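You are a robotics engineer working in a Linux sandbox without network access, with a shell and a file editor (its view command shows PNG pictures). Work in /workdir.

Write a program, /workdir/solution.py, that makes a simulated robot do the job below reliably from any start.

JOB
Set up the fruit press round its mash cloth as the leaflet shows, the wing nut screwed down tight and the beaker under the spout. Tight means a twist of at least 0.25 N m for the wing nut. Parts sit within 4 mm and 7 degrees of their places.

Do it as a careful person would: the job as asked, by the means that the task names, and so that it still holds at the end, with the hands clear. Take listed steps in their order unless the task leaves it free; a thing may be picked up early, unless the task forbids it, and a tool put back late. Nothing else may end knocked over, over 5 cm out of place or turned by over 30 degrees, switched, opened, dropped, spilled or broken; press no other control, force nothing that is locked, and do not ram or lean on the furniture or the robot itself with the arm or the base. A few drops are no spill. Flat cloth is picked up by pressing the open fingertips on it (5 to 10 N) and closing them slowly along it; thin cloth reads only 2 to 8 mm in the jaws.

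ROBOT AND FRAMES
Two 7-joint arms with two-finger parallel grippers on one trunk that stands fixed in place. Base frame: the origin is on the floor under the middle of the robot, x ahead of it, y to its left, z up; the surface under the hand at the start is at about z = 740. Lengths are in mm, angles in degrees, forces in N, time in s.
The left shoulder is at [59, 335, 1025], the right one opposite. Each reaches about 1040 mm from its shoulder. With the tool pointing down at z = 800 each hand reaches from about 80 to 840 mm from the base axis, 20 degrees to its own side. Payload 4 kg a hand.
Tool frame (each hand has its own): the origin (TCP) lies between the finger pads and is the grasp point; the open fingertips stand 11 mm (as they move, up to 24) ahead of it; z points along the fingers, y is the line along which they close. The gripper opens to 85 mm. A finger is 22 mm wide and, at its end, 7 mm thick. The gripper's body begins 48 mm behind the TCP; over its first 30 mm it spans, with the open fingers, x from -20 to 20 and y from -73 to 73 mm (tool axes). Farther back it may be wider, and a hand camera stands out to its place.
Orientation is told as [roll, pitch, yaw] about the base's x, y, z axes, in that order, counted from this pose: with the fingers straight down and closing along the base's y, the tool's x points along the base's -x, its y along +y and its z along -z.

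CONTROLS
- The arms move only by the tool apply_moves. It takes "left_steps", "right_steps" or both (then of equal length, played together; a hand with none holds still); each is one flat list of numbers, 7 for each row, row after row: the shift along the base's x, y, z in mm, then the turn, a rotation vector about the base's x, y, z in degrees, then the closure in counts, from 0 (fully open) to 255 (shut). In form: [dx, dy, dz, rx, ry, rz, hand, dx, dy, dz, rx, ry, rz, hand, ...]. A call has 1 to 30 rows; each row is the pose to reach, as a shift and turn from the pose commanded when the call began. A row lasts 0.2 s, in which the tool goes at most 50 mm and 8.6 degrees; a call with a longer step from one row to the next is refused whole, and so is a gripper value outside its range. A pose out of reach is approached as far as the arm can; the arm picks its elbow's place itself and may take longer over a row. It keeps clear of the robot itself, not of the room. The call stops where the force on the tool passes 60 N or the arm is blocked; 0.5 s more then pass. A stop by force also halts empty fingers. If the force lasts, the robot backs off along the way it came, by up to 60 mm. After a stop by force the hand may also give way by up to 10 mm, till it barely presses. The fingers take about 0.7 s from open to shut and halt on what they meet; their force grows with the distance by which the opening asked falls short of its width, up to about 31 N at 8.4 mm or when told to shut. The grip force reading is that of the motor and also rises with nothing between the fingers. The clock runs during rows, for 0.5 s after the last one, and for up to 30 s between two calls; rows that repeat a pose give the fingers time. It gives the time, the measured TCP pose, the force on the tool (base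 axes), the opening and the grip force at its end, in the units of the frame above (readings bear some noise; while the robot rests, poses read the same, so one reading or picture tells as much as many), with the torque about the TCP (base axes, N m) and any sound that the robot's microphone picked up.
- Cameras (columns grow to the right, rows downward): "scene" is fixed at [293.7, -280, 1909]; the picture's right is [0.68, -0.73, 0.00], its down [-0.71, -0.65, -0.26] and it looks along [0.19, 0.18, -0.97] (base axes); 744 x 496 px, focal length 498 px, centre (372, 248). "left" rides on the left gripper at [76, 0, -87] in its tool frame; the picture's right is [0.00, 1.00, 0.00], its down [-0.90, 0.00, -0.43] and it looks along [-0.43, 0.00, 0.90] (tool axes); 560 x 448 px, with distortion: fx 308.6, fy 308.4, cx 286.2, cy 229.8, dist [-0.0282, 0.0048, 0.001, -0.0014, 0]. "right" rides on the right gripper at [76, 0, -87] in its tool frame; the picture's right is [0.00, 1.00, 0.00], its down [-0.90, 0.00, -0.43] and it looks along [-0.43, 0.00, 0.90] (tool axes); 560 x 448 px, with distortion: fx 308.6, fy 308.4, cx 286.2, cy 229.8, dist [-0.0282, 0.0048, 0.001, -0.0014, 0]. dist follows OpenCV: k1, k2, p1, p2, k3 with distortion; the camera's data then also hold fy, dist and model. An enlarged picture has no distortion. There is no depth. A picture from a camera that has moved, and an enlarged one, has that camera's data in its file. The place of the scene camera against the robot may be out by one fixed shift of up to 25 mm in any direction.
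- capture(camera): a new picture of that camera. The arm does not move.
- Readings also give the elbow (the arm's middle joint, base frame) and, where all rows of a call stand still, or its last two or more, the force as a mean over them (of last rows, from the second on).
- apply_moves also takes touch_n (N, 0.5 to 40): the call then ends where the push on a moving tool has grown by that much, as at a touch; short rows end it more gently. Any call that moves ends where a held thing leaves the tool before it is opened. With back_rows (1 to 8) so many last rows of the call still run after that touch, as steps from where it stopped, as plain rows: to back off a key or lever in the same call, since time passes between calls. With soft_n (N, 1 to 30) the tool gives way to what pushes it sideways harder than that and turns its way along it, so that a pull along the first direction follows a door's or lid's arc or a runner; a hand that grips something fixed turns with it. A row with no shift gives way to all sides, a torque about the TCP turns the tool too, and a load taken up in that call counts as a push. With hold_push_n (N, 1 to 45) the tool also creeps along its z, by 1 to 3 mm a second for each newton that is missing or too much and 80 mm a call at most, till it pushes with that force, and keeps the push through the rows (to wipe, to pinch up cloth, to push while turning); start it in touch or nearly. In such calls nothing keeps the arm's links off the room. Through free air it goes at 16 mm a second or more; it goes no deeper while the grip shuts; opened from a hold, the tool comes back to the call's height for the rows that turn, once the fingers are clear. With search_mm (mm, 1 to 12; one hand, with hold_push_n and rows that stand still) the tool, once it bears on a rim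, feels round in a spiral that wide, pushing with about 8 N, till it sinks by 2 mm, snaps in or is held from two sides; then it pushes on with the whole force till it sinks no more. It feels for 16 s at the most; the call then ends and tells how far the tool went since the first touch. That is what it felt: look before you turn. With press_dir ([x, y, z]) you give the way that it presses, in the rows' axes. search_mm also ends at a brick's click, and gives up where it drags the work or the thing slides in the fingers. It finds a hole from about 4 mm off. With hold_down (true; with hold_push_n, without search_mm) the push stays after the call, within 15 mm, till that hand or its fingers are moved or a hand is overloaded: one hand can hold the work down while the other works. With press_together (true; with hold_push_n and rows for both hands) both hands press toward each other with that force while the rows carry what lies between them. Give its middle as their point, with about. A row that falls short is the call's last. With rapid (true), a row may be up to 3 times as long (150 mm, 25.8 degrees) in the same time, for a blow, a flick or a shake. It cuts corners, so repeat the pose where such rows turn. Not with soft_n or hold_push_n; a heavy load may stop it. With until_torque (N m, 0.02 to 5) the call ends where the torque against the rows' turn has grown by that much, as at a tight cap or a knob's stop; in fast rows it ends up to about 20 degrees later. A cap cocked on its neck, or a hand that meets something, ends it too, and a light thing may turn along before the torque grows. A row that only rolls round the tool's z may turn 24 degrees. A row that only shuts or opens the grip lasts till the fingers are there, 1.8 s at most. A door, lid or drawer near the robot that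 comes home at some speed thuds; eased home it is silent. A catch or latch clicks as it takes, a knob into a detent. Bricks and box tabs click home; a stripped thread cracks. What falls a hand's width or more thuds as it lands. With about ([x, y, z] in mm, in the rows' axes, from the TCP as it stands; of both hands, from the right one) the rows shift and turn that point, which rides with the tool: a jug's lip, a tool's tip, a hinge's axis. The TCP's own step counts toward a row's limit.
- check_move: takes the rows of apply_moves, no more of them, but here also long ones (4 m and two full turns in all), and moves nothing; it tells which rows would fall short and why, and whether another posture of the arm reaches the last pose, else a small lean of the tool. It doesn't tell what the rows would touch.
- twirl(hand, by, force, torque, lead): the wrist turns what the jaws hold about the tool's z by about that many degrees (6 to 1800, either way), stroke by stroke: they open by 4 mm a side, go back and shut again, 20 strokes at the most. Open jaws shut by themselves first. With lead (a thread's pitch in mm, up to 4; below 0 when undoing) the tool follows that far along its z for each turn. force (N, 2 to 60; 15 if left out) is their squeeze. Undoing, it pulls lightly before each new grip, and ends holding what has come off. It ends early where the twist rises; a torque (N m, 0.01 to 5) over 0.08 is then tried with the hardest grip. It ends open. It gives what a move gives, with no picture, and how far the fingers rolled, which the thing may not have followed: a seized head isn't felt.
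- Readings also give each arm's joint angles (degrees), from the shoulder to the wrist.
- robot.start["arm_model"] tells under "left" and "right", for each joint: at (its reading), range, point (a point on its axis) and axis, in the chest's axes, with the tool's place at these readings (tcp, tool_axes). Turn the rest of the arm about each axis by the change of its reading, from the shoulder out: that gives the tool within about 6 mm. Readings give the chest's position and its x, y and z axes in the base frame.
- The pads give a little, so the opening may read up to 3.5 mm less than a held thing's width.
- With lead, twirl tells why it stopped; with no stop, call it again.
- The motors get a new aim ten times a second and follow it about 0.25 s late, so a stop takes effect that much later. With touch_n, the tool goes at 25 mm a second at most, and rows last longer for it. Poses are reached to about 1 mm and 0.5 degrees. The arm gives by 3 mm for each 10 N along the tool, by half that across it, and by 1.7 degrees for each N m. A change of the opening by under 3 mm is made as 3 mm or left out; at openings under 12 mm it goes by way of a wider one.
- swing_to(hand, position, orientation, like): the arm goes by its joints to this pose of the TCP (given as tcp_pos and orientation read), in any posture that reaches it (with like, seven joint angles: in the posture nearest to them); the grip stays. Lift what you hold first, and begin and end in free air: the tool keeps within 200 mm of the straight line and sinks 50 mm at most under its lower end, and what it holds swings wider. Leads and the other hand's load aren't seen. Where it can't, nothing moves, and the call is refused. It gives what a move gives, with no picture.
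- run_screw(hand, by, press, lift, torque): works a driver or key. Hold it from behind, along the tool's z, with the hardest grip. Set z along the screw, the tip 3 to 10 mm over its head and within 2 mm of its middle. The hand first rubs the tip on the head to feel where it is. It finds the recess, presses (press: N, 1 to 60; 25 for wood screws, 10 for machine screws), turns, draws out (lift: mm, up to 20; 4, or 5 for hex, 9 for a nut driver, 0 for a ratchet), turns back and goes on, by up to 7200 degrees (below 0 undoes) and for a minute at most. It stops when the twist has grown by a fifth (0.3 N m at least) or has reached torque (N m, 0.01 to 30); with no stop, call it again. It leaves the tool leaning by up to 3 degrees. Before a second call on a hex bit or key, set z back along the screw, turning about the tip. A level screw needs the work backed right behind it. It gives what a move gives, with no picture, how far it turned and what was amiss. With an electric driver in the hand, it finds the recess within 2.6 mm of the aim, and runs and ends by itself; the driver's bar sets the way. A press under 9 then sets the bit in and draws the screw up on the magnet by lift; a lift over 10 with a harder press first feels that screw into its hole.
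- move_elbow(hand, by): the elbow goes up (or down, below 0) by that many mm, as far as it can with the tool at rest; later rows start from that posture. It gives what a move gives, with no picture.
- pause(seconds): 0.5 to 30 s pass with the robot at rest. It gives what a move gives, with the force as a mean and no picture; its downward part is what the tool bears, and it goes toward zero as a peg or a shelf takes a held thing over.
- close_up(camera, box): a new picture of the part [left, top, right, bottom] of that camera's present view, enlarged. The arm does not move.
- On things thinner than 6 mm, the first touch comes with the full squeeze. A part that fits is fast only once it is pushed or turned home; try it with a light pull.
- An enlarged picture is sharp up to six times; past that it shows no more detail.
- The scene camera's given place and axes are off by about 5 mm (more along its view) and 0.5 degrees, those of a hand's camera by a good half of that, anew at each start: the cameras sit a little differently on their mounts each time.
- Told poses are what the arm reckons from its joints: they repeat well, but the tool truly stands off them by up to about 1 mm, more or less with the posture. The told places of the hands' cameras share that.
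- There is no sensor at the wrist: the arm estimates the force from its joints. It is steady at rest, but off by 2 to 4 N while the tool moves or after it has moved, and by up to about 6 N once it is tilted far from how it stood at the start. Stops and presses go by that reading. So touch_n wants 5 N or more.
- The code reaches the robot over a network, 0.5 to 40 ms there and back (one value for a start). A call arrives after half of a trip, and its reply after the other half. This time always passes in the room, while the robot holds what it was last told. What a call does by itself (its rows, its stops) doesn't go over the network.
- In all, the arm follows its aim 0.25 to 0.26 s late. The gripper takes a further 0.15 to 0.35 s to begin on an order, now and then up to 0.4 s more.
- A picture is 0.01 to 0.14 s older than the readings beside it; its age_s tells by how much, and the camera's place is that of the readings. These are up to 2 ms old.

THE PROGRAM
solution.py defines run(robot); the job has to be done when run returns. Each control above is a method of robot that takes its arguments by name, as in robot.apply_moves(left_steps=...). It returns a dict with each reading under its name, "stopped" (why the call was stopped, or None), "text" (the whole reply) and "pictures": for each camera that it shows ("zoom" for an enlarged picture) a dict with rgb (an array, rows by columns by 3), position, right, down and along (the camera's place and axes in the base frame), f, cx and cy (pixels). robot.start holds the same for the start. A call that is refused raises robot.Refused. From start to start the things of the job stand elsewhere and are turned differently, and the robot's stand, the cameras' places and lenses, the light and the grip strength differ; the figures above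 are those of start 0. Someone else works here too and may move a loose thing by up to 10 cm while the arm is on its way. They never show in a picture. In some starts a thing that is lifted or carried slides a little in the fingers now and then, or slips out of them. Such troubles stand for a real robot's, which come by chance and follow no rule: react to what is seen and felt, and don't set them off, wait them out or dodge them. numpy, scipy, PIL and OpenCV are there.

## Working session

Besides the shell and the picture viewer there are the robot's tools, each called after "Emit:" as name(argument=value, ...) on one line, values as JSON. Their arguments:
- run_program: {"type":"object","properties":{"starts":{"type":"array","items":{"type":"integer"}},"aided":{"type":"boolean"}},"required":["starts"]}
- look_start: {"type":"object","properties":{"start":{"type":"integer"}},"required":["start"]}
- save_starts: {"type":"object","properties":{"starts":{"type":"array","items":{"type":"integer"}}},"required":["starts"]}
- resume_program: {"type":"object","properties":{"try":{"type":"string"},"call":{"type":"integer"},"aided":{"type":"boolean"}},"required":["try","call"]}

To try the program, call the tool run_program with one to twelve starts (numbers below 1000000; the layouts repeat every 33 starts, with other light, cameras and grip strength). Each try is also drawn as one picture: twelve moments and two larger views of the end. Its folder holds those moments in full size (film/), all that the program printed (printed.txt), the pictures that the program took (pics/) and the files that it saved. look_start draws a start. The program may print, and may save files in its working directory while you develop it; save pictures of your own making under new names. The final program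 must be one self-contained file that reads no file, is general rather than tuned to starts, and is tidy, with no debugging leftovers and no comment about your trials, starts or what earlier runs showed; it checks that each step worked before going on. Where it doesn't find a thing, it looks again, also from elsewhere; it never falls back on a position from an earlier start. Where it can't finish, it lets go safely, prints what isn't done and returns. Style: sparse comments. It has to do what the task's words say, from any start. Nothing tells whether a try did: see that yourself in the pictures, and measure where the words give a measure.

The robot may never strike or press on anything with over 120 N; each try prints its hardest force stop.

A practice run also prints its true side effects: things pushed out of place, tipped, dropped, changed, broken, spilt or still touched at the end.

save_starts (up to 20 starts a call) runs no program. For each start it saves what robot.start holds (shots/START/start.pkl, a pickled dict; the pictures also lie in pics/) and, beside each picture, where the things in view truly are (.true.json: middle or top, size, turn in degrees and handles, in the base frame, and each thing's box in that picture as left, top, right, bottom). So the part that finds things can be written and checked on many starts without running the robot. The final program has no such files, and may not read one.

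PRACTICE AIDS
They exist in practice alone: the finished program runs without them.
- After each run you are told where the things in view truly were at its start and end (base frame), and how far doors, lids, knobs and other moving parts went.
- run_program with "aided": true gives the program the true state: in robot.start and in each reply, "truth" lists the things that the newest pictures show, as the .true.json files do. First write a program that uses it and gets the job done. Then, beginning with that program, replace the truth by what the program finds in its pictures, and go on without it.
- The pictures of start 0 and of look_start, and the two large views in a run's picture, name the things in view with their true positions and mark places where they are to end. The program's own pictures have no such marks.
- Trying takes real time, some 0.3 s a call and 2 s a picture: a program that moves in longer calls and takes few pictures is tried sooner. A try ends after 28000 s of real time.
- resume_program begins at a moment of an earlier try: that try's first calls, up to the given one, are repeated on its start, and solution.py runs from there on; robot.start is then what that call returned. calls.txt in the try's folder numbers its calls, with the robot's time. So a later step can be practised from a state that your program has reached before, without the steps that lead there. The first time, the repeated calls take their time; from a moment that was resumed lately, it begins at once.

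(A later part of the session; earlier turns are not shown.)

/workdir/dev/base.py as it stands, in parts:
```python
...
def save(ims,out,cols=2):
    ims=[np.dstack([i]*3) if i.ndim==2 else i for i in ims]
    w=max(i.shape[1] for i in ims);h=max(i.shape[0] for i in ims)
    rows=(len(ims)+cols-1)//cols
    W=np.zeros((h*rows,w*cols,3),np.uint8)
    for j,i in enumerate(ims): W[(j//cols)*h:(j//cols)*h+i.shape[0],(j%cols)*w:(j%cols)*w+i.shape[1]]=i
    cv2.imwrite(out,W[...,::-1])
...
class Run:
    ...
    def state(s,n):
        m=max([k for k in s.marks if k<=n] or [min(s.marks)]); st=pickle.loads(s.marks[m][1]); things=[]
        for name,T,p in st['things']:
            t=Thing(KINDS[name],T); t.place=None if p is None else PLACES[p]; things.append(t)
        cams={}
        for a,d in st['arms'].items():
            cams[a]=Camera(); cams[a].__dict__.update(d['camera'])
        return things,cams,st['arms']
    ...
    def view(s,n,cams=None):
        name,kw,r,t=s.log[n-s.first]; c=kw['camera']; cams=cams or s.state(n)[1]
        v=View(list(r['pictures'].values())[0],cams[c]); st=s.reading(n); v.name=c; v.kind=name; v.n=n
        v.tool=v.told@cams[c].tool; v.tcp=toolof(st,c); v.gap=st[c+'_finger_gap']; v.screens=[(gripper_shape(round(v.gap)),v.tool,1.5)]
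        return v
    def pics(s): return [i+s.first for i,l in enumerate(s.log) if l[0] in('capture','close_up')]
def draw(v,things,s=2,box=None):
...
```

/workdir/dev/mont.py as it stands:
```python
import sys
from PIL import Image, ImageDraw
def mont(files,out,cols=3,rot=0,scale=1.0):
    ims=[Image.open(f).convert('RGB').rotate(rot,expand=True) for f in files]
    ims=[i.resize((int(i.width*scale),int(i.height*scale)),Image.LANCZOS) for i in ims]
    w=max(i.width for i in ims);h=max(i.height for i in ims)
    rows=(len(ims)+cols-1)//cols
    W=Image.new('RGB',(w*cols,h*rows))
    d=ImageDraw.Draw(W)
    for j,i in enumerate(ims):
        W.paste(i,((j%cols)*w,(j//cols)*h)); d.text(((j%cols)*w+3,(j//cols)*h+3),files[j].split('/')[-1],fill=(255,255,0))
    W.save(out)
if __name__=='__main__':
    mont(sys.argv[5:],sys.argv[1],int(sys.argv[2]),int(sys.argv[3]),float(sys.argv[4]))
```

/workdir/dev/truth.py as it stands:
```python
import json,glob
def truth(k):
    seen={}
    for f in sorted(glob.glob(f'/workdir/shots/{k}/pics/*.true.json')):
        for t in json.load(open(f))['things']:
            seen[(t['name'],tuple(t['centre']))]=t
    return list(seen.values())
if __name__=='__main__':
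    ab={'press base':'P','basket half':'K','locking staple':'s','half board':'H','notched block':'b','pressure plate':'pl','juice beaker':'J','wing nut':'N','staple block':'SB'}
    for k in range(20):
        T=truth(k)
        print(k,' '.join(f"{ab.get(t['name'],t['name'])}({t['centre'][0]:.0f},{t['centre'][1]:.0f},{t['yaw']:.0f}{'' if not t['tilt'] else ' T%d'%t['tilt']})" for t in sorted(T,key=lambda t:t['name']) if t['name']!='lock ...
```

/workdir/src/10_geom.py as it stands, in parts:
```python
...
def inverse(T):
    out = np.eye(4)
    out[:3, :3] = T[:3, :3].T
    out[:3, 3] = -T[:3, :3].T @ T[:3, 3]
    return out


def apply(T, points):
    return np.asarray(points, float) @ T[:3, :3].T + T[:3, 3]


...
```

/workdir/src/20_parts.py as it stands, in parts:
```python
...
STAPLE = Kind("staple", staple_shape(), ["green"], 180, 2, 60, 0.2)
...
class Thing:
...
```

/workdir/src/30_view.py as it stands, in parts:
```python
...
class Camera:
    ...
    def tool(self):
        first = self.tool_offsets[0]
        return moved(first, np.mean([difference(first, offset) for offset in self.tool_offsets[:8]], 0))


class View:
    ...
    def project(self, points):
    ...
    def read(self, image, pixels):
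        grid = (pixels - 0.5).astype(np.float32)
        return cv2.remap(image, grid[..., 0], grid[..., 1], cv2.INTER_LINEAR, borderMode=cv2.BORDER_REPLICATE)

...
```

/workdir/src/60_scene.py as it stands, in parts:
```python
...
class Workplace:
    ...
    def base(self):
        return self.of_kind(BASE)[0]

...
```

```bash
cd /workdir; cat src/60_scene.py src/70_handle.py src/80_job.py; cat dev/e3.py dev/rec.py dev/res.py dev/mk.sh
```

```text
# ---------------------------------------------------------------- getting about and knowing where things are

class Setback(Exception):
    """Something did not go as meant; the step is begun afresh."""


class Workplace:
    """The two arms and what is known of the things on the table."""

    def __init__(self, robot):
        self.rig = Rig(robot)
        self.arms = {arm.side: arm for arm in self.rig.arms}
        self.things = [Thing(UNSEEN, shift(z=TABLE))]
        self.rng = np.random.default_rng(0)

    def of_kind(self, kind):
        return [thing for thing in self.things if thing.kind is kind]

    @property
    def base(self):
        return self.of_kind(BASE)[0]

    @property
    def assembly(self):
        return [thing for thing in self.things if thing.kind is BASE or thing.place]

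    @property
    def solid_things(self):
        return [thing for thing in self.things if thing.kind is not UNSEEN]

    def park(self, arm):
        if not arm.parked:
            self.go(arm, tool_pose((330, 520 * arm.side, 1080), 130 * arm.side))
            arm.parked = True

    def travel(self, arm, pose):
        self.park(self.arms[-arm.side])
        self.go(arm, pose)

    def go(self, arm, pose):
        balls = hand_balls(arm.gap, arm.load and arm.load.shape, arm.hold)
        obstacles = [thing for thing in self.things if thing is not arm.load]
        route = plan_route(arm.side, arm.course, to_course(arm.side, pose), balls, obstacles, self.rng)
        if route is None:
            raise Setback("no clear way for the arm")
        arm.parked = False
        trouble = arm.play(arm.paced(route, 32 if arm.load else 45) + [pose])
        if trouble:
            raise Setback(f"the arm was stopped: {trouble}")
        if (np.abs(difference(arm.aim, arm.pose)) > [1.3, 1.3, 1.3, 0.8, 0.8, 0.8]).any():
            note("resync", difference(arm.aim, arm.pose))  # dev
            arm.aim = arm.pose

    def viewpoints(self, arm, target, distance, spin=180.0, slant=0.0):
        """Poses from which the hand can look at the target, those nearest this spin and slant first."""
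        angles = np.array(list(itertools.product(range(0, 360, 15), range(45, 140, 9))))
        poses = np.array([viewpoint(target, distance, *pair) for pair in angles])
        strains = strain(arm.side, poses)
        spins = 180 - arm.side * posture(arm.side, poses)[3]
        costs = np.abs(spins - spin) / 50 + np.abs(np.abs(angles[:, 1] - 90) - slant) / 15 + strains ** 2
        order = [k for k in np.argsort(costs) if strains[k] < 0.85 and arm.side * poses[k, 1, 3] > -330][:40]
        if not order:
            return []
        balls = hand_balls(OPEN, arm.load and arm.load.shape, arm.hold)
        gaps = clearance(arm.side, poses[order], balls, [thing for thing in self.things if thing is not arm.load])
        return poses[order][gaps >= ROOMY - 1]

    def look_at(self, arm, target, distance, spin=180.0, slant=0.0):
        """A list with a view of the target, empty if the arm cannot get one."""
        for pose in self.viewpoints(arm, np.asarray(target, float), distance, spin, slant)[:3]:
            try:
                self.travel(arm, pose)
                return [arm.look()]
            except Setback:
                arm.aim = arm.pose
        return []

    def table_views(self, variant=0):
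        views = []
        for arm in self.arms.values():
            for x, y, spin in ((470, 440, 180), (750, 400, 130), (790, 110, 200), (470, 130, 250)):
                spin = 180 + arm.side * wrap(spin - 180 + 110 * variant, 280)
                views += self.look_at(arm, (x, arm.side * y, TABLE), 450, spin, 12 * (variant % 3))
        for view in views:
            view.learn_cast()
        return views

    def base_views(self, arms):
        return [view for arm in arms for spin in (100, 0, -100)
                for view in self.look_at(arm, self.base.pose[:3, 3] + 110 * UP, 330, 180 + arm.side * spin, 25)]

    def missing(self, kind):
        return kind.count - len(self.of_kind(kind))

    def colours_of(self, views, thing):
        screens = [other for other in self.solid_things if not (thing.kind is STAPLE and other.kind is HOLDER)]
        return colour_fit(views, thing.kind, thing.pose, screens_of(screens, thing))

    def find_loose(self, views):
        for kind in LOOSE:
            self.things += find(views, kind, self.missing(kind), self.solid_things)
        for holder, x in itertools.product(self.of_kind(HOLDER), (-32, 32)):
            staple = Thing(STAPLE, holder.pose @ shift(x, 0, 30.3))
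            known = any(alike(STAPLE, staple.pose, other.pose) for other in self.of_kind(STAPLE))
            if self.missing(STAPLE) and not known and self.colours_of(views, staple)[0] > 0.15:
                self.things.append(staple)

    def refresh(self, views):
        """Forgets the loose things that these views show to be gone, and finds those that are missing."""
        for thing in list(self.things):
            if thing.kind in (STAPLE, *LOOSE) and not thing.place and self.colours_of(views, thing)[1] > 0.5:
                fit = 1.0 if thing.kind is STAPLE else settle(views, thing, screens_of(self.things, thing))
                if fit * self.colours_of(views, thing)[0] < 0.7 * thing.kind.least_score:
                    note(f"gone: {thing.kind.name} {thing.pose[:3, 3]} e{fit:.2f} c{self.colours_of(views, thing)}")  # dev
                    self.things.remove(thing)
        self.find_loose(views)

    def look_again(self, arm, near):
        views = [view for spin in (130, 230) for view in self.look_at(arm, np.r_[near[:2], TABLE], 380, spin, 10)]
        self.refresh(views)
        for variant in range(3):
            if any(self.missing(kind) for kind in (STAPLE, *LOOSE)):
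                self.refresh(self.table_views(variant))

    def survey(self):
        """Finds everything and learns how the hand cameras sit."""
        views = []
        for variant in range(3):
            views += self.table_views(variant)
            self.things += find(views, BASE, 1, [])
            if not self.missing(BASE):
                break
        else:
            raise Setback("the press base is not in sight")
        views += self.base_views(self.rig.arms[::-1])
        calibrate(views, [self.base])
        self.things += find_leaflet(views, self.solid_things)
        self.find_loose(views)
        calibrate(views, [thing for thing in self.solid_things if thing.kind not in (LEAFLET, STAPLE)])
        for variant in (1, 2):
            if any(self.missing(kind) for kind in (LEAFLET, STAPLE, *LOOSE)):
                views = self.table_views(variant)
                self.things += find_leaflet(views, self.solid_things) if self.missing(LEAFLET) else []
                self.find_loose(views)
        self.things = self.solid_things
        for arm in self.arms.values():  # dev
            note(arm.name, difference(np.eye(4), arm.camera.mount))  # dev
        for thing in self.things:  # dev
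            note(thing.kind.name, thing.pose[:3, 3].round(1), round(heading(thing.pose), 1), round(tilt(thing.pose), 2))  # dev


# ---------------------------------------------------------------- taking parts and putting them down

HELD = np.array([1.5, 1.0, 1.5, 1.0, 3.0, 1.5])
STEADY = np.array([2.0, 2.0, 0.8, 0.06, 0.06, 0.5])
SEATED = np.array([2.0, 2.0, 2.0, 3.0, 3.0, 3.0])


class Handler(Workplace):
    def pictures(self, arm, thing):
        """The hand's view, and an enlarged one as well if the thing is small."""
        views = [arm.look()]
        if thing.kind is STAPLE:
            pose = views[0].tool @ arm.hold if thing is arm.load else thing.pose
            views.append(arm.look(apply(pose, (0, 0, -12)), 32))
        return views

    def confirm(self, arm, thing):
        """Fits a thing that is about to be taken to a fresh view; raises if it is not there."""
        views, screens = self.pictures(arm, thing), screens_of(self.things, thing)
        before = thing.pose
        fit = settle(views, thing, screens, ON_TABLE * [0.4, 0.4, 3, 3, 3, 0.5], 2.5)
        colours, _ = self.colours_of(views[:1], thing)
        note(f"confirm {thing.kind.name} {difference(before, thing.pose)} e{fit:.2f} c{colours:.2f}")  # dev
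        sketch(views, [thing], "confirm")  # dev
        if fit < 0.3 or colours < (0.05 if thing.kind in (NUT, STAPLE) else 0.3):
            thing.pose = before
            raise Setback(f"the {thing.kind.name} is not where it was")
        return views[0]

    def take(self, thing, move):
        arm, grip = self.arms[move.side], move.grip
        on_thing = inverse(thing.pose) @ move.source @ grip.pose
        arm.ask_gap(pick_opening(arm.side, thing.pose @ on_thing, grip.width, self.things)[1])
        self.travel(arm, raised(thing.pose @ on_thing, LIFT))
        view = self.confirm(arm, thing)
        aim = thing.pose @ on_thing @ inverse(view.tool) @ arm.pose
        if arm.glide(raised(aim, 32), 8) or arm.glide(aim, 5, touch_n=8):
            raise Setback(f"the fingers met something beside the {thing.kind.name}")
        arm.set_gap(grip.width - 3.5 if thing.kind is BEAKER else 0)
        note(f"  gripped gap {arm.gap} of {grip.width} force {arm.force} off {difference(aim, arm.pose)}")  # dev
        if not -4.5 < arm.gap - grip.width < 3:
            raise Setback(f"the fingers did not close on the {thing.kind.name}")
        thing.pose = move.source = thing.pose @ on_thing @ inverse(grip.pose)
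        arm.load, arm.grip, arm.hold, arm.grasp = thing, grip, inverse(grip.pose), inverse(grip.pose)
        if arm.glide(raised(aim, 25), 5) or arm.glide(raised(aim, LIFT), 10):
            raise Setback(f"the {thing.kind.name} did not come up")
        self.check_hold(arm, self.pictures(arm, thing))

    def check_hold(self, arm, views):
        """Measures anew how the load sits in the fingers, in which it may have slid."""
        thing, tool, screens = arm.load, views[0].tool, screens_of(self.things, arm.load)
        pads = tool @ shift(z=fingertip(arm.gap) - 6)
        swung = [nudge(pads, [0, 0, 0, 0, angle, 0]) @ tool @ arm.grasp for angle in range(-30, 31, 5)]
        slid = sweep(views[:1], thing.shape, swung, tool[:3, [0, 2]].T, 14, 2.0, screens)
        options = []
        for thing.pose, spread, doubt in ((tool @ arm.grasp, HELD, 0), (slid, 2 * HELD, 0.04)):
            motion, fit = refine(views, [thing], spread, screens, pads, 2.0)
            options.append((fit - doubt, motion @ thing.pose))
        fit, thing.pose = max(options, key=lambda option: option[0])
        arm.hold = inverse(tool) @ thing.pose
        note(f"  hold {difference(np.eye(4), arm.hold @ arm.grip.pose)} e{options[0][0]:.2f}/{options[1][0]:.2f} gap {arm.gap} f {arm.force}")  # dev
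        if fit < 0.2 or arm.gap < arm.grip.width - 4.5:
            raise Setback(f"the {thing.kind.name} is not in the fingers")
        if np.abs(difference(np.eye(4), arm.hold @ inverse(arm.grasp))).max() > 2.5:
            arm.grasp = arm.hold

    def check_assembly(self, views, but=None):
        """The base's pose as these views show it; the map follows any shift over the table."""
        parts = [thing for thing in self.assembly if thing is not but]
        frame = self.base.pose @ shift(z=CLOTH_TOP)
        motion, fit = refine(views, parts, STEADY, screens_of([t for t in self.things if t not in parts]), frame, 2.5)
        seen = motion @ self.base.pose
        step = difference(frame, motion @ frame)
        note(f"  assembly {step} e{fit:.2f}")  # dev
        if fit < 0.25:
            raise Setback("the press is not where it was")
        level = moved(frame, step * [1, 1, 0, 0, 0, 1]) @ inverse(frame)
        for thing in parts:
            thing.pose = level @ thing.pose
        return seen

    def sight(self, arm, goal, place):
        """The aim that would bring the load to its goal, as the hand's camera now sees the two."""
        views = self.pictures(arm, arm.load)
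        self.check_hold(arm, views)
        if place:
            goal = self.check_assembly(views) @ goal
        sketch(views, self.assembly + [arm.load], "sight")  # dev
        return goal @ inverse(arm.load.pose) @ moved(arm.pose, 0.3 * difference(arm.pose, arm.aim))

    def line_up(self, arm, spot, goal, place):
        """Brings the load over its seat; gives the aim at which it would sit there."""
        for attempt in range(3):
            seat = self.sight(arm, goal, place)
            error = difference(arm.aim @ arm.hold, shift(*spot.way_in[-1]) @ seat @ arm.hold)
            note(f"  line up {error} lag {difference(arm.aim, arm.pose)}")  # dev
            if np.abs(error).max() < 1.5 or attempt == 2:
                return seat
            arm.glide(shift(*spot.way_in[-1]) @ seat, 3)

    def lower(self, arm, spot, seat, force):
        """Lowers the load till it bears; tells how far above the seat that was."""
        top = arm.aim[2, 3] - seat[2, 3]
        heights = [top] + [z for z in (*range(46, 12, -4), 12, 10, 8, 6, 4, 2, 0.5, -1, -1) if z < top - 1]
        stopped = arm.play([shift(*spot.at_height(z)) @ seat for z in heights], touch_n=force)
        note(f"  lowered: {(stopped or '')[:18]} left {arm.pose[2, 3] - seat[2, 3]:.1f} force {arm.force} lag {difference(arm.aim, arm.pose)}")  # dev
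        return arm.pose[2, 3] - seat[2, 3]

    def put(self, arm, spot, goal, place=None):
        thing = arm.load
        self.travel(arm, shift(*spot.way_in[0]) @ goal @ inverse(arm.hold))
        if place:
            goal = inverse(self.base.pose) @ goal
        seat = self.sight(arm, goal, place)
        for offset in spot.way_in[1:]:
            if arm.glide(shift(*offset) @ seat, 5, touch_n=10):
                raise Setback(f"the {thing.kind.name} met something on its way in")
        for miss in ((0, 0), (1, 0), (-1, 0), (0, 1), (0, -1)):
            seat = self.line_up(arm, spot, goal, place)
            mark("lower")  # dev
            if self.lower(arm, spot, self.base.pose @ shift(*miss) @ inverse(self.base.pose) @ seat, 9) < 2.5:
                break
            arm.glide(shift(*spot.way_in[-1]) @ seat, 5)
        else:
            raise Setback(f"the {thing.kind.name} does not go into its place")
        note("  seat error", difference(arm.pose @ arm.hold, self.sight(arm, goal, place) @ arm.hold))  # dev
        thing.pose = self.base.pose @ goal if place else goal
        if thing.kind is not NUT:
            self.let_go(arm, spot.slack)

    def let_go(self, arm, slack):
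        arm.set_gap(arm.grip.width + 2 * slack)
        arm.load = None
        way = way_out(arm.side, arm.pose, arm.gap, self.things)[1]
        note(f"  let go: gap {arm.gap} force {arm.force} way {way}")  # dev
        start = arm.aim
        if arm.play([shift(*(share * way)) @ start for share in (0.04, 0.1, 0.18, 0.3, 0.45, 0.65, 0.85, 1, 1)]):
            raise Setback("the hand was caught on its way out")

    def verify(self, arm, thing, place):
        """Looks how a part sits; tells its shift and turn from its place."""
        views = self.pictures(arm, thing)
        seen = self.check_assembly(views, thing)
        fit = settle(views, thing, screens_of(self.things, thing), SEATED, 2.5)
        sketch(views, self.assembly + [thing], "verify")  # dev
        local = inverse(seen) @ thing.pose
        thing.pose = self.base.pose @ local
        error = min((difference(place.pose @ same, local) for same in likenesses(thing.kind)), key=np.linalg.norm)
        note(f"VERIFY {place.name} {error} e{fit:.2f}")  # dev
        return error


# ---------------------------------------------------------------- the job

class Job(Handler):
    def open_places(self, step):
        return [place for place in step if not any(thing.place is place for thing in self.things)]

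    def choose(self, places):
        """The next part, place and move, such that the step's other place is also served well."""
        parts = [thing for thing in self.of_kind(places[0].kind) if not thing.place]
        if not parts:
            raise Setback(f"no {places[0].name} is in sight")
        sides = {side: 0.2 * arm.parked for side, arm in self.arms.items()}
        moves = {(thing, place): choose_move(thing, spot_of(place, self.base.pose), self.things, sides)
                 for thing in parts for place in places}
        costs = {pair: move.cost if move else 12.0 for pair, move in moves.items()}
        pairs = min((list(zip(chosen, order)) for chosen in itertools.permutations(parts, min(len(parts), len(places)))
                     for order in itertools.permutations(places)), key=lambda pairs: sum(costs[pair] for pair in pairs))
        thing, place = min(pairs, key=costs.get)
        return thing, place, moves[thing, place]

    def serve(self, places):
        thing, place, move = self.choose(places)
        if move is None:
            raise Setback("no move")
        arm = self.arms[move.side]
        note(f"=== {place.name} {arm.name} cost {move.cost:.1f} width {move.grip.width} lean {180 - tilt(move.source @ move.grip.pose):.0f} clock {self.rig.readings['clock']}")  # dev
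        try:
            self.take(thing, move)
        except Setback as setback:
            note(setback)  # dev
            if arm.load or "where" not in str(setback):
                raise
            return self.look_again(arm, thing.pose[:3, 3])
        self.put(arm, spot_of(place, self.base.pose), move.target, place)
        if thing.kind is NUT:
            mark("nut")  # dev
            raise Setback("nut")
        self.verify(arm, thing, place)
        thing.place = place

    def work(self):
        for step in STEPS:
            while self.open_places(step):
                mark("step")  # dev
                self.serve(self.open_places(step))
def exp(robot):
    job=Job(robot)
    if 'STATE' not in globals(): job.survey()
    job.work()
run=recorded(exp)
import pickle, time, traceback, os, base64, zlib, sys
class Recorder:
    def __init__(s, robot):
        s._r=robot; s.start=robot.start; s.Refused=robot.Refused; s.log=[('start',{},robot.start,0)]; s.t0=time.time(); s.n=0
    def __getattr__(s, name):
        def f(**kw):
            s.n+=1
            try: r=getattr(s._r,name)(**kw)
            except s.Refused as e:
                s.log.append((name,kw,('refused',str(e)),time.time()-s.t0)); raise
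            s.log.append((name,kw,r,time.time()-s.t0)); return r
        return f
    def dump(s): pickle.dump(s.log,open('log.pkl','wb'))
KINDS={k.name:k for k in (BASE,LEAFLET,BASKET,HOLDER,BOARD,BLOCK,PLATE,BEAKER,NUT,STAPLE,UNSEEN)}
PLACES=[p for st in STEPS for p in st]
DEV={'job':None,'marks':{},'rec':None}
def state_of(job):
    T=job.things
    arms={a.name:dict(closure=a.closure,aim=a.aim,hold=a.hold,grasp=a.grasp,parked=a.parked,load=T.index(a.load) if a.load in T else None,
        grip=a.grip and (a.grip.pose,a.grip.width,a.grip.cost),camera=dict(a.camera.__dict__)) for a in job.rig.arms}
    return pickle.dumps(dict(things=[(t.kind.name,t.pose,PLACES.index(t.place) if t.place else None) for t in T],arms=arms,readings={k:v for k,v in job.rig.readings.items() if k!='pictures'}))
def restore(job,blob):
    st=pickle.loads(blob); job.things=[]
    for n,T,p in st['things']:
        t=Thing(KINDS[n],T); t.place=None if p is None else PLACES[p]; job.things.append(t)
    job.rig.readings=st['readings']
    for a in job.rig.arms:
        d=dict(st['arms'][a.name]); a.camera.__dict__.update(d.pop('camera')); l=d.pop('load'); g=d.pop('grip')
        a.__dict__.update(d); a.load=None if l is None else job.things[l]; a.grip=g and Grip(*g)
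def _note(*a):
    with open('notes.txt','a') as f: print(f"[{DEV['rec'].n}]",*a,file=f)
def _mark(name):
    if DEV['job'] is not None:
        DEV['marks'][DEV['rec'].n]=(name,state_of(DEV['job'])); _note('MARK',name)
def _sketch(views,things,name):
    for j,v in enumerate(views):
        s=1.5; im=cv2.resize(v.rgb,None,fx=s,fy=s,interpolation=cv2.INTER_CUBIC)
        for k,t in enumerate(things):
            idx=v.visible(t.shape,t.pose,screens_of(things,t))
            for q in v.project(apply(t.pose,t.shape.points[idx]))*s-0.5:
                cv2.circle(im,(int(q[0]*16),int(q[1]*16)),12,(255,255,0) if k==len(things)-1 else (0,255,255),-1,cv2.LINE_AA,4)
        cv2.imwrite(f"sk_{DEV['rec'].n:03d}_{name}{j}.jpg",im[...,::-1],[1,88])
def recorded(fn):
    def run(robot):
        global note,mark,sketch
        r=DEV['rec']=Recorder(robot); r.n=globals().get('FIRST_CALL',0); note,mark,sketch=_note,_mark,_sketch
        init=Workplace.__init__
        def spy(self,robot):
            if 'STATE' in globals(): robot.start=dict(pickle.loads(zlib.decompress(base64.b64decode(STATE)))['readings'])
            init(self,robot); DEV['job']=self
            if 'STATE' in globals(): restore(self,zlib.decompress(base64.b64decode(STATE)))
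        Workplace.__init__=spy
        try: fn(r)
        except Exception: traceback.print_exc(file=sys.stdout); _note(traceback.format_exc())
        finally:
            r.dump(); pickle.dump(DEV['marks'],open('marks.pkl','wb')); print('calls',r.n,'real time',round(time.time()-r.t0),'cpu',round(time.process_time()))
    return run
# usage: res.py RUNDIR CALL exp.py -> solution.py that resumes from that mark
import sys,pickle,base64,zlib,subprocess
run,call,exp=sys.argv[1],int(sys.argv[2]),sys.argv[3]
m=pickle.load(open(run+'/marks.pkl','rb'))
subprocess.run(['/workdir/dev/mk.sh',exp])
open('/workdir/solution.py','a').write(f"\nFIRST_CALL={call}\nSTATE={base64.b64encode(zlib.compress(m[call][1]))!r}\n")
print(m[call][0])
#!/bin/bash
# usage: mk.sh experiment.py  -> solution.py
cd /workdir; cat src/*.py dev/rec.py "$@" > solution.py
```

```bash
cd /workdir; cat runs/013_start2/notes.txt; ls runs/013_start2; cat runs/013_start2/calls.txt | head -20
```

```text
[31] MARK step
[31] === basket half left cost 0.6 width 7 lean 24 clock 63.0
[34] confirm basket half [ 0.13 -0.46 -0.04 -0.02  0.09  0.48] e0.81 c0.75
[37]   gripped gap 7.9 of 7 force [-0.4  1.3  1.2] off [-0.2   0.45  0.1  -0.33 -0.13 -0.05]
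[40]   hold [-0.56  0.3   0.63  1.18  0.34 -0.53] e0.77/0.73 gap 7.9 f [ 0.8 -0.6 -0.1]
[43]   hold [-0.56  0.26  0.53  1.34  0.15 -0.47] e0.71/0.66 gap 7.9 f [-0.7 -0.5 -1.1]
[43]   assembly [-0.05 -0.11 -0.07 -0.01  0.15  0.04] e0.85
[46]   hold [-0.4   0.38  0.14  1.07  0.17 -0.71] e0.72/0.68 gap 7.9 f [-2.2  1.5 -1.6]
[46]   assembly [-0.11  0.67 -0.51 -0.17  0.08 -0.05] e0.87
[46]   line up [-0.18  1.03 -0.28  0.17  0.   -0.11] lag [ 0.26 -0.15  0.74  0.11 -0.13 -0.05]
[46] MARK lower
[47]   lowered:  left 0.8 force [-0.7 -1.2  5.3] lag [ 0.21 -0.19  1.79  0.03 -0.03  0.  ]
[48]   hold [-0.36  0.45  0.16  1.22  0.12 -0.64] e0.72/0.68 gap 7.9 f [-0.7 -1.2  5.3]
[48]   assembly [ 0.01  0.21 -0.74 -0.17  0.07 -0.03] e0.87
[48]   seat error [ 0.16  0.8  -1.22  0.02 -0.08 -0.11]
[49]   let go: gap 13.3 force [ 0.2 -0.1  2.5] way [-11.91   0.3   56.76]
[51]   assembly [-0.14 -0.22 -0.52 -0.11  0.09  0.  ] e0.89
[51] VERIFY basket half [-0.93  0.65  1.66  0.39  0.17 -0.18] e0.69
[51] MARK step
[51] === basket half left cost 1.1 width 7 lean 16 clock 99.2
[53] confirm basket half [ 0.25  0.22 -0.13 -0.03 -0.03  0.11] e0.58 c0.80
[56]   gripped gap 7.2 of 7 force [-1.1 -0.8  2.2] off [ 0.27  0.59  0.28 -0.1   0.05  0.21]
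[59]   hold [-0.11 -0.47 -0.21 -0.4  -0.33  0.12] e0.55/0.51 gap 7.2 f [-1.2  0.  -1. ]
[61]   hold [-0.26 -0.28  0.03  0.49  0.22  0.51] e0.57/0.53 gap 7.2 f [ 0.3 -0.7  1.2]
[61]   assembly [ 0.32 -0.15 -1.47 -0.01 -0.   -0.06] e0.76
[64]   hold [-0.19 -0.29 -0.16  0.43  0.15  0.42] e0.55/0.51 gap 7.2 f [-1.6 -0.1 -0.1]
[64]   assembly [-0.07  0.08 -1.56  0.04 -0.02  0.09] e0.75
[64]   line up [ 0.14  0.32 -0.26  0.12 -0.07  0.11] lag [ 0.52  0.17 -0.11 -0.04  0.04 -0.17]
[64] MARK lower
[65]   lowered:  left 2.5 force [-3.8  0.5  5.5] lag [ 0.36  0.57  3.54 -0.16  0.11 -0.28]
[67]   hold [-0.13 -0.18 -0.09  0.71  0.11  0.54] e0.55/0.51 gap 7.2 f [-0.2  0.9  0.3]
[67]   assembly [ 0.03 -0.06 -1.33  0.02 -0.01 -0.02] e0.73
[67]   line up [-0.07 -0.44  0.36 -0.27 -0.03  0.07] lag [-0.09 -0.23  0.24 -0.16  0.11 -0.28]
[67] MARK lower
[68]   lowered: stopped in row 11  left 2.4 force [-1.  -2.4  2.3] lag [ 0.28  0.1  -0.    0.01  0.04  0.02]
[69]   hold [-0.   -0.35 -0.52  0.62 -0.17  0.56] e0.57/0.54 gap 7.6 f [-1.  -2.4  2.3]
[69]   assembly [-0.08 -0.07 -1.13  0.01 -0.01  0.06] e0.74
[69]   seat error [-0.54 -1.56 -1.99 -0.08  0.02 -0.11]
[70]   let go: gap 13.0 force [-1.  -2.6  2.2] way [-15.91   0.23  55.78]
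[72]   assembly [ 0.18  0.17 -1.29 -0.06  0.03 -0.14] e0.71
[72] VERIFY basket half [-1.81 -0.01  2.7   0.09  1.17  0.37] e0.71
[72] MARK step
[72] === staple right cost 0.8 width 30 lean 8 clock 131.1
[76] confirm staple [ 0.11 -0.07 -0.49 -0.    0.   -0.14] e0.67 c0.44
[79]   gripped gap 29.9 of 30 force [ 0.2  0.5 -0.2] off [-0.44  0.29  0.56 -0.02  0.01  0.12]
[83]   hold [ 4.62 -0.07 -2.5  -0.16 -5.73 -0.13] e0.59/0.58 gap 29.9 f [ 0.3 -0.9  0.2]
[86]   hold [ 4.73 -0.16 -2.79 -0.19 -5.55  0.01] e0.81/0.76 gap 29.9 f [2.7 0.6 2.1]
[86]   assembly [ 0.45 -0.6  -0.81 -0.02  0.19  0.13] e0.75
[89]   hold [ 4.64 -0.32 -2.73 -0.44 -5.6  -0.2 ] e0.81/0.77 gap 29.9 f [-0.1 -0.1  0.4]
[89]   assembly [-0.13  0.22 -1.1   0.01  0.28 -0.03] e0.77
[89]   line up [-0.06  0.4  -0.18  0.41  0.04 -0.16] lag [ 0.25  0.49  0.05 -0.08 -0.02 -0.11]
[89] MARK lower
[90]   lowered: stopped in row 14  left 5.0 force [-0.8  1.5  0.3] lag [-0.61  0.87 -0.    0.19 -0.24  0.02]
[93]   hold [ 4.28 -0.51 -2.25 -0.87 -5.55 -0.26] e0.78/0.76 gap 29.9 f [ 0.1  1.3 -0.7]
[93]   assembly [ 0.01  0.03 -1.04 -0.05  0.27 -0.07] e0.77
[93]   line up [ 0.52  0.05  0.68  0.32  0.14 -0.06] lag [-0.41  0.36  0.13  0.19 -0.24  0.02]
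[93] MARK lower
[94]   lowered: stopped in row 13  left 4.6 force [ 1.1 -0.3  0.5] lag [ 0.03  0.36 -0.    0.16  0.02  0.05]
[97]   hold [ 4.39 -0.35 -2.33 -0.61 -5.61  0.01] e0.77/0.74 gap 29.9 f [ 0.5  0.8 -1.5]
[97]   assembly [ 0.42  0.25 -0.99 -0.09  0.42 -0.17] e0.75
[97]   line up [ 0.28  0.2   0.27 -0.37  0.    0.02] lag [ 0.11  0.96  0.04  0.26 -0.08  0.07]
[97] MARK lower
[98]   lowered: stopped in row 4 ( left 25.7 force [-0.3  0.2  0.4] lag [ 0.71  0.79 -0.    0.25 -0.39  0.06]
[101]   hold [ 4.49 -0.5  -2.43 -1.04 -5.7  -0.22] e0.79/0.75 gap 29.9 f [ 0.3  0.1 -1. ]
[101]   assembly [ 0.1   0.09 -1.18 -0.05  0.39  0.  ] e0.74
[101]   line up [-0.3   0.14 -0.43  0.49  0.03 -0.15] lag [-0.37  0.59 -0.63  0.25 -0.39  0.06]
[101] MARK lower
[102]   lowered: stopped in row 14  left 4.3 force [-0.5 -1.7  0.6] lag [ 0.31  0.49 -0.    0.04 -0.01  0.18]
[105]   hold [ 4.31 -0.43 -2.39 -0.83 -5.61 -0.04] e0.80/0.78 gap 29.9 f [ 0.5  0.1 -0.1]
[105]   assembly [-0.07 -0.13 -0.96 -0.1   0.42  0.02] e0.73
[105]   line up [ 0.33  0.05 -0.04 -0.23  0.    0.14] lag [ 0.52  1.26  0.6   0.14 -0.11  0.2 ]
[105] MARK lower
[106]   lowered: stopped in row 5 ( left 25.9 force [ 0.2 -0.2  0.7] lag [ 0.68  1.19 -0.    0.37 -0.01  0.06]
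[107] Traceback (most recent call last):
  File "solution.py", line 1700, in run
    try: fn(r)
         ~~^^^
  File "solution.py", line 1708, in exp
    job.work()
    ~~~~~~~~^^
  File "solution.py", line 1647, in work
    self.serve(self.open_places(step))
    ~~~~~~~~~~^^^^^^^^^^^^^^^^^^^^^^^^
  File "solution.py", line 1636, in serve
    self.put(arm, spot_of(place, self.base.pose), move.target, place)
    ~~~~~~~~^^^^^^^^^^^^^^^^^^^^^^^^^^^^^^^^^^^^^^^^^^^^^^^^^^^^^^^^^
  File "solution.py", line 1575, in put
    raise Setback(f"the {thing.kind.name} does not go into its place")
<run_path>.Setback: the staple does not go into its place

calls.txt
film
film.png
log.pkl
marks.pkl
notes.txt
pics
printed.txt
sk_034_confirm0.jpg
sk_043_sight0.jpg
sk_046_sight0.jpg
sk_048_sight0.jpg
sk_051_verify0.jpg
sk_053_confirm0.jpg
sk_061_sight0.jpg
sk_064_sight0.jpg
sk_067_sight0.jpg
sk_069_sight0.jpg
sk_072_verify0.jpg
sk_076_confirm0.jpg
sk_076_confirm1.jpg
sk_086_sight0.jpg
sk_086_sight1.jpg
sk_089_sight0.jpg
sk_089_sight1.jpg
sk_093_sight0.jpg
sk_093_sight1.jpg
sk_097_sight0.jpg
sk_097_sight1.jpg
sk_101_sight0.jpg
sk_101_sight1.jpg
sk_105_sight0.jpg
sk_105_sight1.jpg
solution.py
1 4.8 s apply_moves
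2 10.9 s apply_moves
3 10.9 s capture
4 13.5 s apply_moves
5 13.5 s capture
6 16.1 s apply_moves
7 16.1 s capture
8 18.6 s apply_moves
9 18.7 s capture
10 22.8 s apply_moves
11 25.7 s apply_moves
12 25.7 s capture
13 28.3 s apply_moves
14 28.3 s capture
15 30.9 s apply_moves
16 30.9 s capture
17 33.2 s apply_moves
18 33.3 s capture
19 36.5 s apply_moves
20 36.6 s capture
```

View /workdir/start0/pics/000_scene.png

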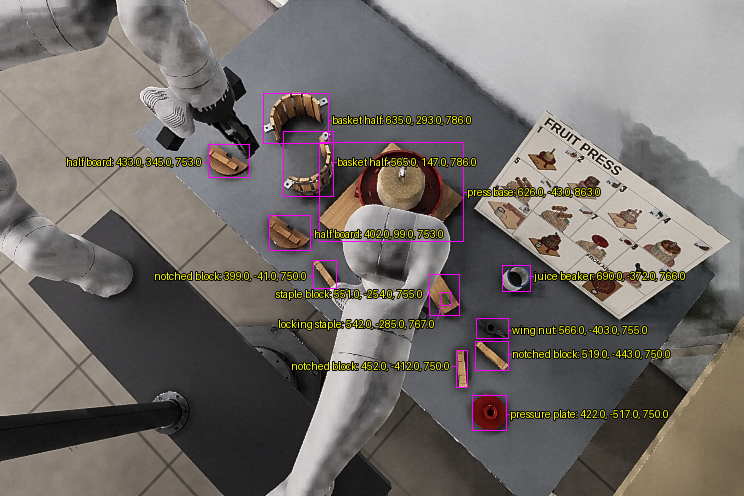

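```bash
cd /workdir; cat dev/sk.py; cat dev/base.py; python dev/sk.py runs/013_start2 0.8 076 089 2>&1 | tail -3
```

```text
import sys,glob
sys.path.insert(0,'/workdir/dev')
from mont import mont
run=glob.glob(f'/workdir/runs/{sys.argv[1]}*')[0]
fs=[f for a in sys.argv[3:] for f in sorted(glob.glob(f'{run}/sk_{a}*'))]
n=len(fs); cols=1 if n==1 else 2 if n<=4 else 3 if n<=9 else 4
mont(fs,'/tmp/a.png',cols,0,float(sys.argv[2]))
import sys,pickle,json,glob,time
for f in sorted(glob.glob('/workdir/src/*.py')): exec(compile(open(f).read(),f,'exec'))
np.set_printoptions(suppress=True,linewidth=200,precision=2)
sys.path.insert(0,'/workdir/dev')
from truth import truth
NAMES={'press base':('base',(0,27.5)),'basket half':('basket',(-32.5,0)),'half board':('board',(-27.5,0)),'notched block':('block',(0,0)),'pressure plate':('plate',(0,0)),'juice beaker':('beaker',(0,0)),'wing nut':('nut',(0,0)),'staple block':('holder',(0,0)),'locking staple':('staple',(0,0))}
def tpose(t):
    n,o=NAMES[t['name']]
    return n,shift(*t['centre'][:2],t['foot_top_z'][0]+(22 if n=='staple' else 0))@turn(z=t['yaw'])@shift(*o)
def tposes(k): return [tpose(t) for t in truth(k) if t['name'] in NAMES]
def save(ims,out,cols=2):
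    ims=[np.dstack([i]*3) if i.ndim==2 else i for i in ims]
    w=max(i.shape[1] for i in ims);h=max(i.shape[0] for i in ims)
    rows=(len(ims)+cols-1)//cols
    W=np.zeros((h*rows,w*cols,3),np.uint8)
    for j,i in enumerate(ims): W[(j//cols)*h:(j//cols)*h+i.shape[0],(j%cols)*w:(j%cols)*w+i.shape[1]]=i
    cv2.imwrite(out,W[...,::-1])
def overlay(v,items,col=(0,255,255),s=1,im=None):
    if im is None: im=cv2.resize(v.rgb,None,fx=s,fy=s,interpolation=cv2.INTER_CUBIC)
    for sh,T in items:
        idx=v.visible(sh,T)
        for q in v.project(apply(T,sh.points[idx]))*s-0.5:
            cv2.circle(im,(int(q[0]*16),int(q[1]*16)),10,col,-1,cv2.LINE_AA,4)
    return im
def toolof(st,c):
    T=shift(*st[c+'_tcp_pos']); T[:3,:3]=Rotation.from_euler('xyz',st[c+'_orientation'],degrees=True).as_matrix()@DOWNWARD; return T
def start_views(k):
    st=pickle.load(open(f'/workdir/shots/{k}/start.pkl','rb')); V=[]
    for c in ('left','right'):
        v=View(st['pictures'][c],Camera()); v.tool=toolof(st,c); v.screens=[(gripper_shape(85),v.tool,3.)]; v.learn_cast(); V.append(v)
    return V

KK=dict(base=BASE,basket=BASKET,board=BOARD,block=BLOCK,plate=PLATE,beaker=BEAKER,nut=NUT,holder=HOLDER,staple=STAPLE)

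def load_views(run,cams=None):
    L=pickle.load(open(run+'/log.pkl','rb')); V=[]; st=L[0][2]; cams=cams or {c:Camera() for c in('left','right','scene')}
    for n,kw,r,t in L[1:]:
        if isinstance(r,tuple): continue
        if 'clock' in r: st=r
        if n in('capture','close_up'):
            c=kw['camera']; v=View(list(r['pictures'].values())[0],cams[c]); v.kind=n; v.name=c
            if c!='scene':
                v.tool=toolof(st,c); v.gap=st[c+'_finger_gap']; v.screens=[(gripper_shape(round(v.gap)),v.tool,3.)]
            V.append(v)
    return V

KINDS={k.name:k for k in (BASE,LEAFLET,BASKET,HOLDER,BOARD,BLOCK,PLATE,BEAKER,NUT,STAPLE,UNSEEN)}
PLACES=[p for st in STEPS for p in st]
def rundir(r): return glob.glob(f'/workdir/runs/{r}*')[0]
class Run:
    def __init__(s,r):
        s.dir=rundir(r); s.log=pickle.load(open(s.dir+'/log.pkl','rb')); s.marks=pickle.load(open(s.dir+'/marks.pkl','rb'))
        src=open(s.dir+'/solution.py').read(); s.first=int(src.split('FIRST_CALL=')[1].split()[0]) if '\nFIRST_CALL=' in src else 0
    def state(s,n):
        m=max([k for k in s.marks if k<=n] or [min(s.marks)]); st=pickle.loads(s.marks[m][1]); things=[]
        for name,T,p in st['things']:
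            t=Thing(KINDS[name],T); t.place=None if p is None else PLACES[p]; things.append(t)
        cams={}
        for a,d in st['arms'].items():
            cams[a]=Camera(); cams[a].__dict__.update(d['camera'])
        return things,cams,st['arms']
    def reading(s,n):
        for name,kw,r,t in s.log[:n-s.first+1][::-1]:
            if not isinstance(r,tuple) and 'left_tcp_pos' in r: return r
    def view(s,n,cams=None):
        name,kw,r,t=s.log[n-s.first]; c=kw['camera']; cams=cams or s.state(n)[1]
        v=View(list(r['pictures'].values())[0],cams[c]); st=s.reading(n); v.name=c; v.kind=name; v.n=n
        v.tool=v.told@cams[c].tool; v.tcp=toolof(st,c); v.gap=st[c+'_finger_gap']; v.screens=[(gripper_shape(round(v.gap)),v.tool,1.5)]
        return v
    def pics(s): return [i+s.first for i,l in enumerate(s.log) if l[0] in('capture','close_up')]
def draw(v,things,s=2,box=None):
    im=cv2.resize(v.rgb,None,fx=s,fy=s,interpolation=cv2.INTER_CUBIC)
    for k,t in enumerate(things):
        idx=v.visible(t.shape,t.pose,screens_of(things,t))
        for q in v.project(apply(t.pose,t.shape.points[idx]))*s-0.5:
            cv2.circle(im,(int(q[0]*16),int(q[1]*16)),14,(255,255,0) if k==len(things)-1 else (0,255,255),-1,cv2.LINE_AA,4)
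    if box is not None: im=im[int(box[1]*s):int(box[3]*s),int(box[0]*s):int(box[2]*s)]
    return im
    run=glob.glob(f'/workdir/runs/{sys.argv[1]}*')[0]
        ~~~~~~~~~~~~~~~~~~~~~~~~~~~~~~~~~~~~~~~~~~^^^
IndexError: list index out of range
```

```bash
cd /workdir; python dev/sk.py 013 0.9 076 089
```

```text
(no output)
```

View /tmp/a.png

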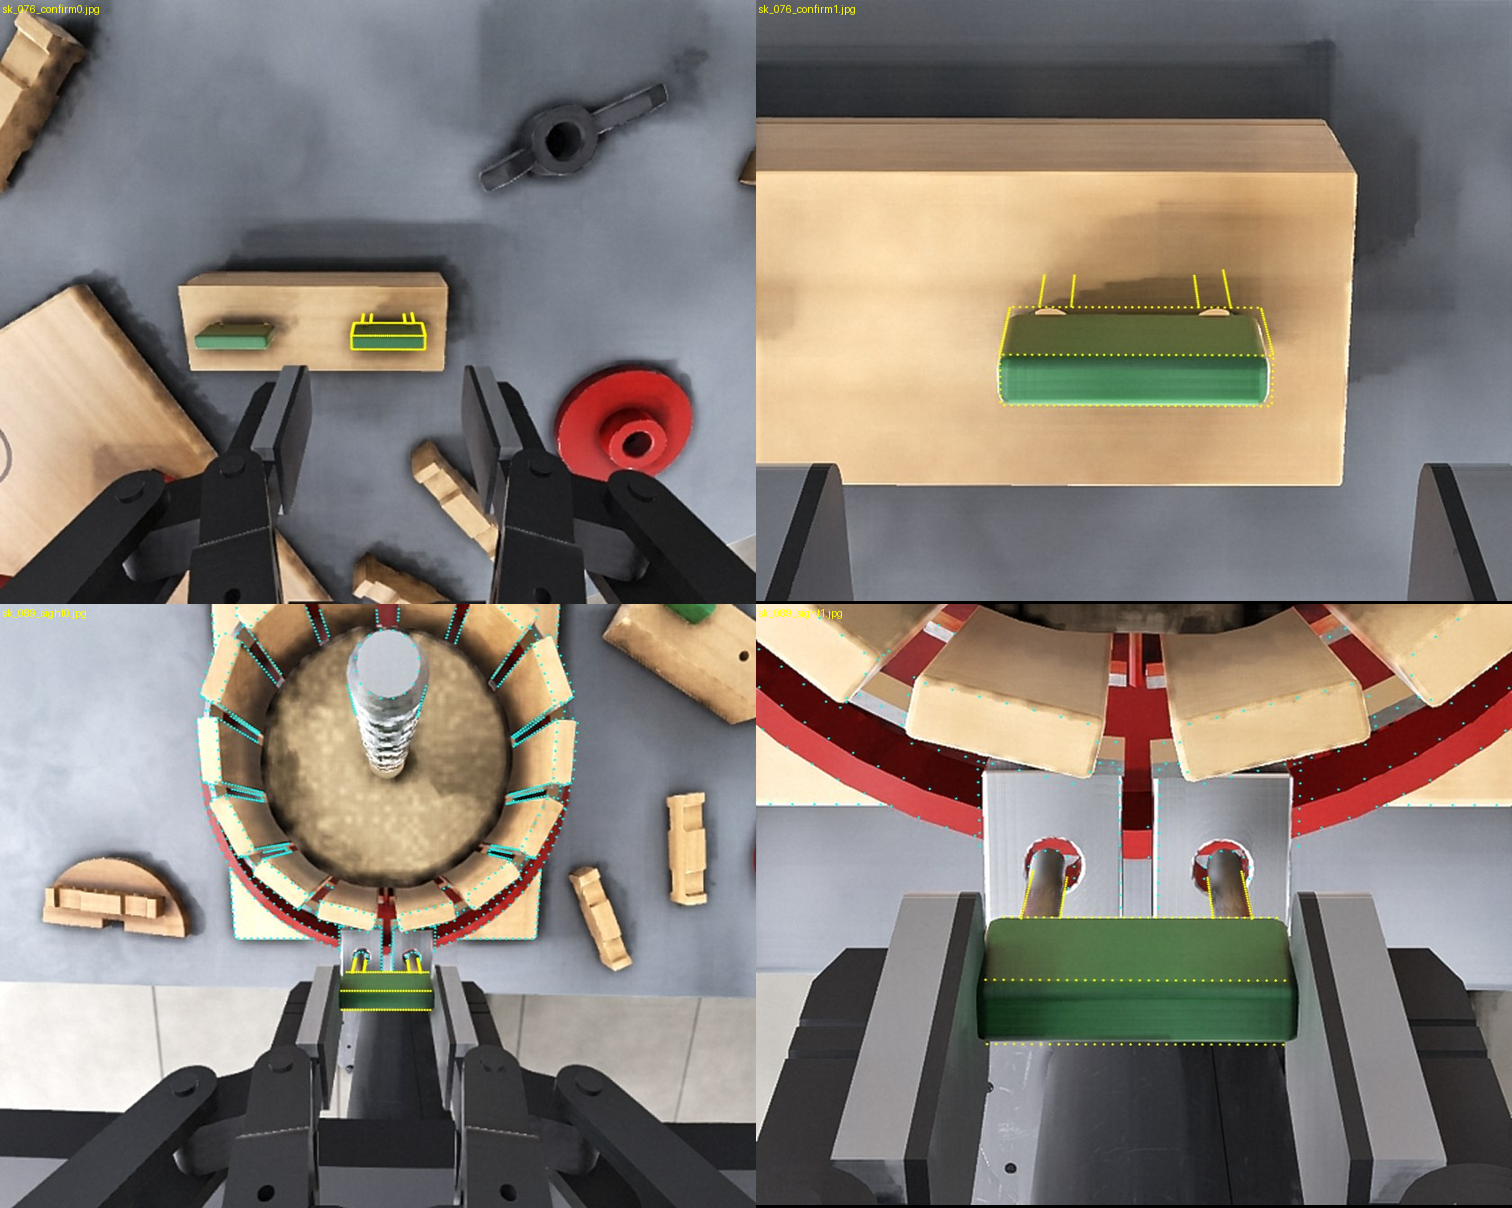

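```bash
cd /workdir; cat > /tmp/t.py <<'E'
exec(open('/workdir/dev/base.py').read())
R=Run('013')
print(R.pics())
things,cams,arms=R.state(89)
a=arms['right']; g=a['grip'][0]; print(g, a['hold'])
ims=[]
for n in (83,86,89,93):
    v=R.view(n); print(v.kind, v.rgb.shape)
    t=Thing(STAPLE,v.tool@inverse(g))
    c=v.project(apply(t.pose,(0,0,-5)))
    ims.append(draw(v,[t],3,(c[0]-130,c[1]-110,c[0]+130,c[1]+110)))
save(ims,'/tmp/a.png')
E
python /tmp/t.py
```

```text
[34, 40, 43, 46, 48, 51, 53, 59, 61, 64, 67, 69, 72, 75, 76, 82, 83, 85, 86, 88, 89, 92, 93, 96, 97, 100, 101, 104, 105]
[[ 0.    1.    0.   -0.  ]
 [ 0.99 -0.    0.14 -3.04]
 [ 0.14  0.   -0.99 30.61]
 [ 0.    0.    0.    1.  ]] [[ 0.    0.97  0.24  0.4 ]
 [ 1.   -0.   -0.01 -0.07]
 [-0.01  0.24 -0.97 27.73]
 [ 0.    0.    0.    1.  ]]
close_up (445, 560, 3)
close_up (445, 560, 3)
close_up (445, 560, 3)
close_up (445, 560, 3)
```

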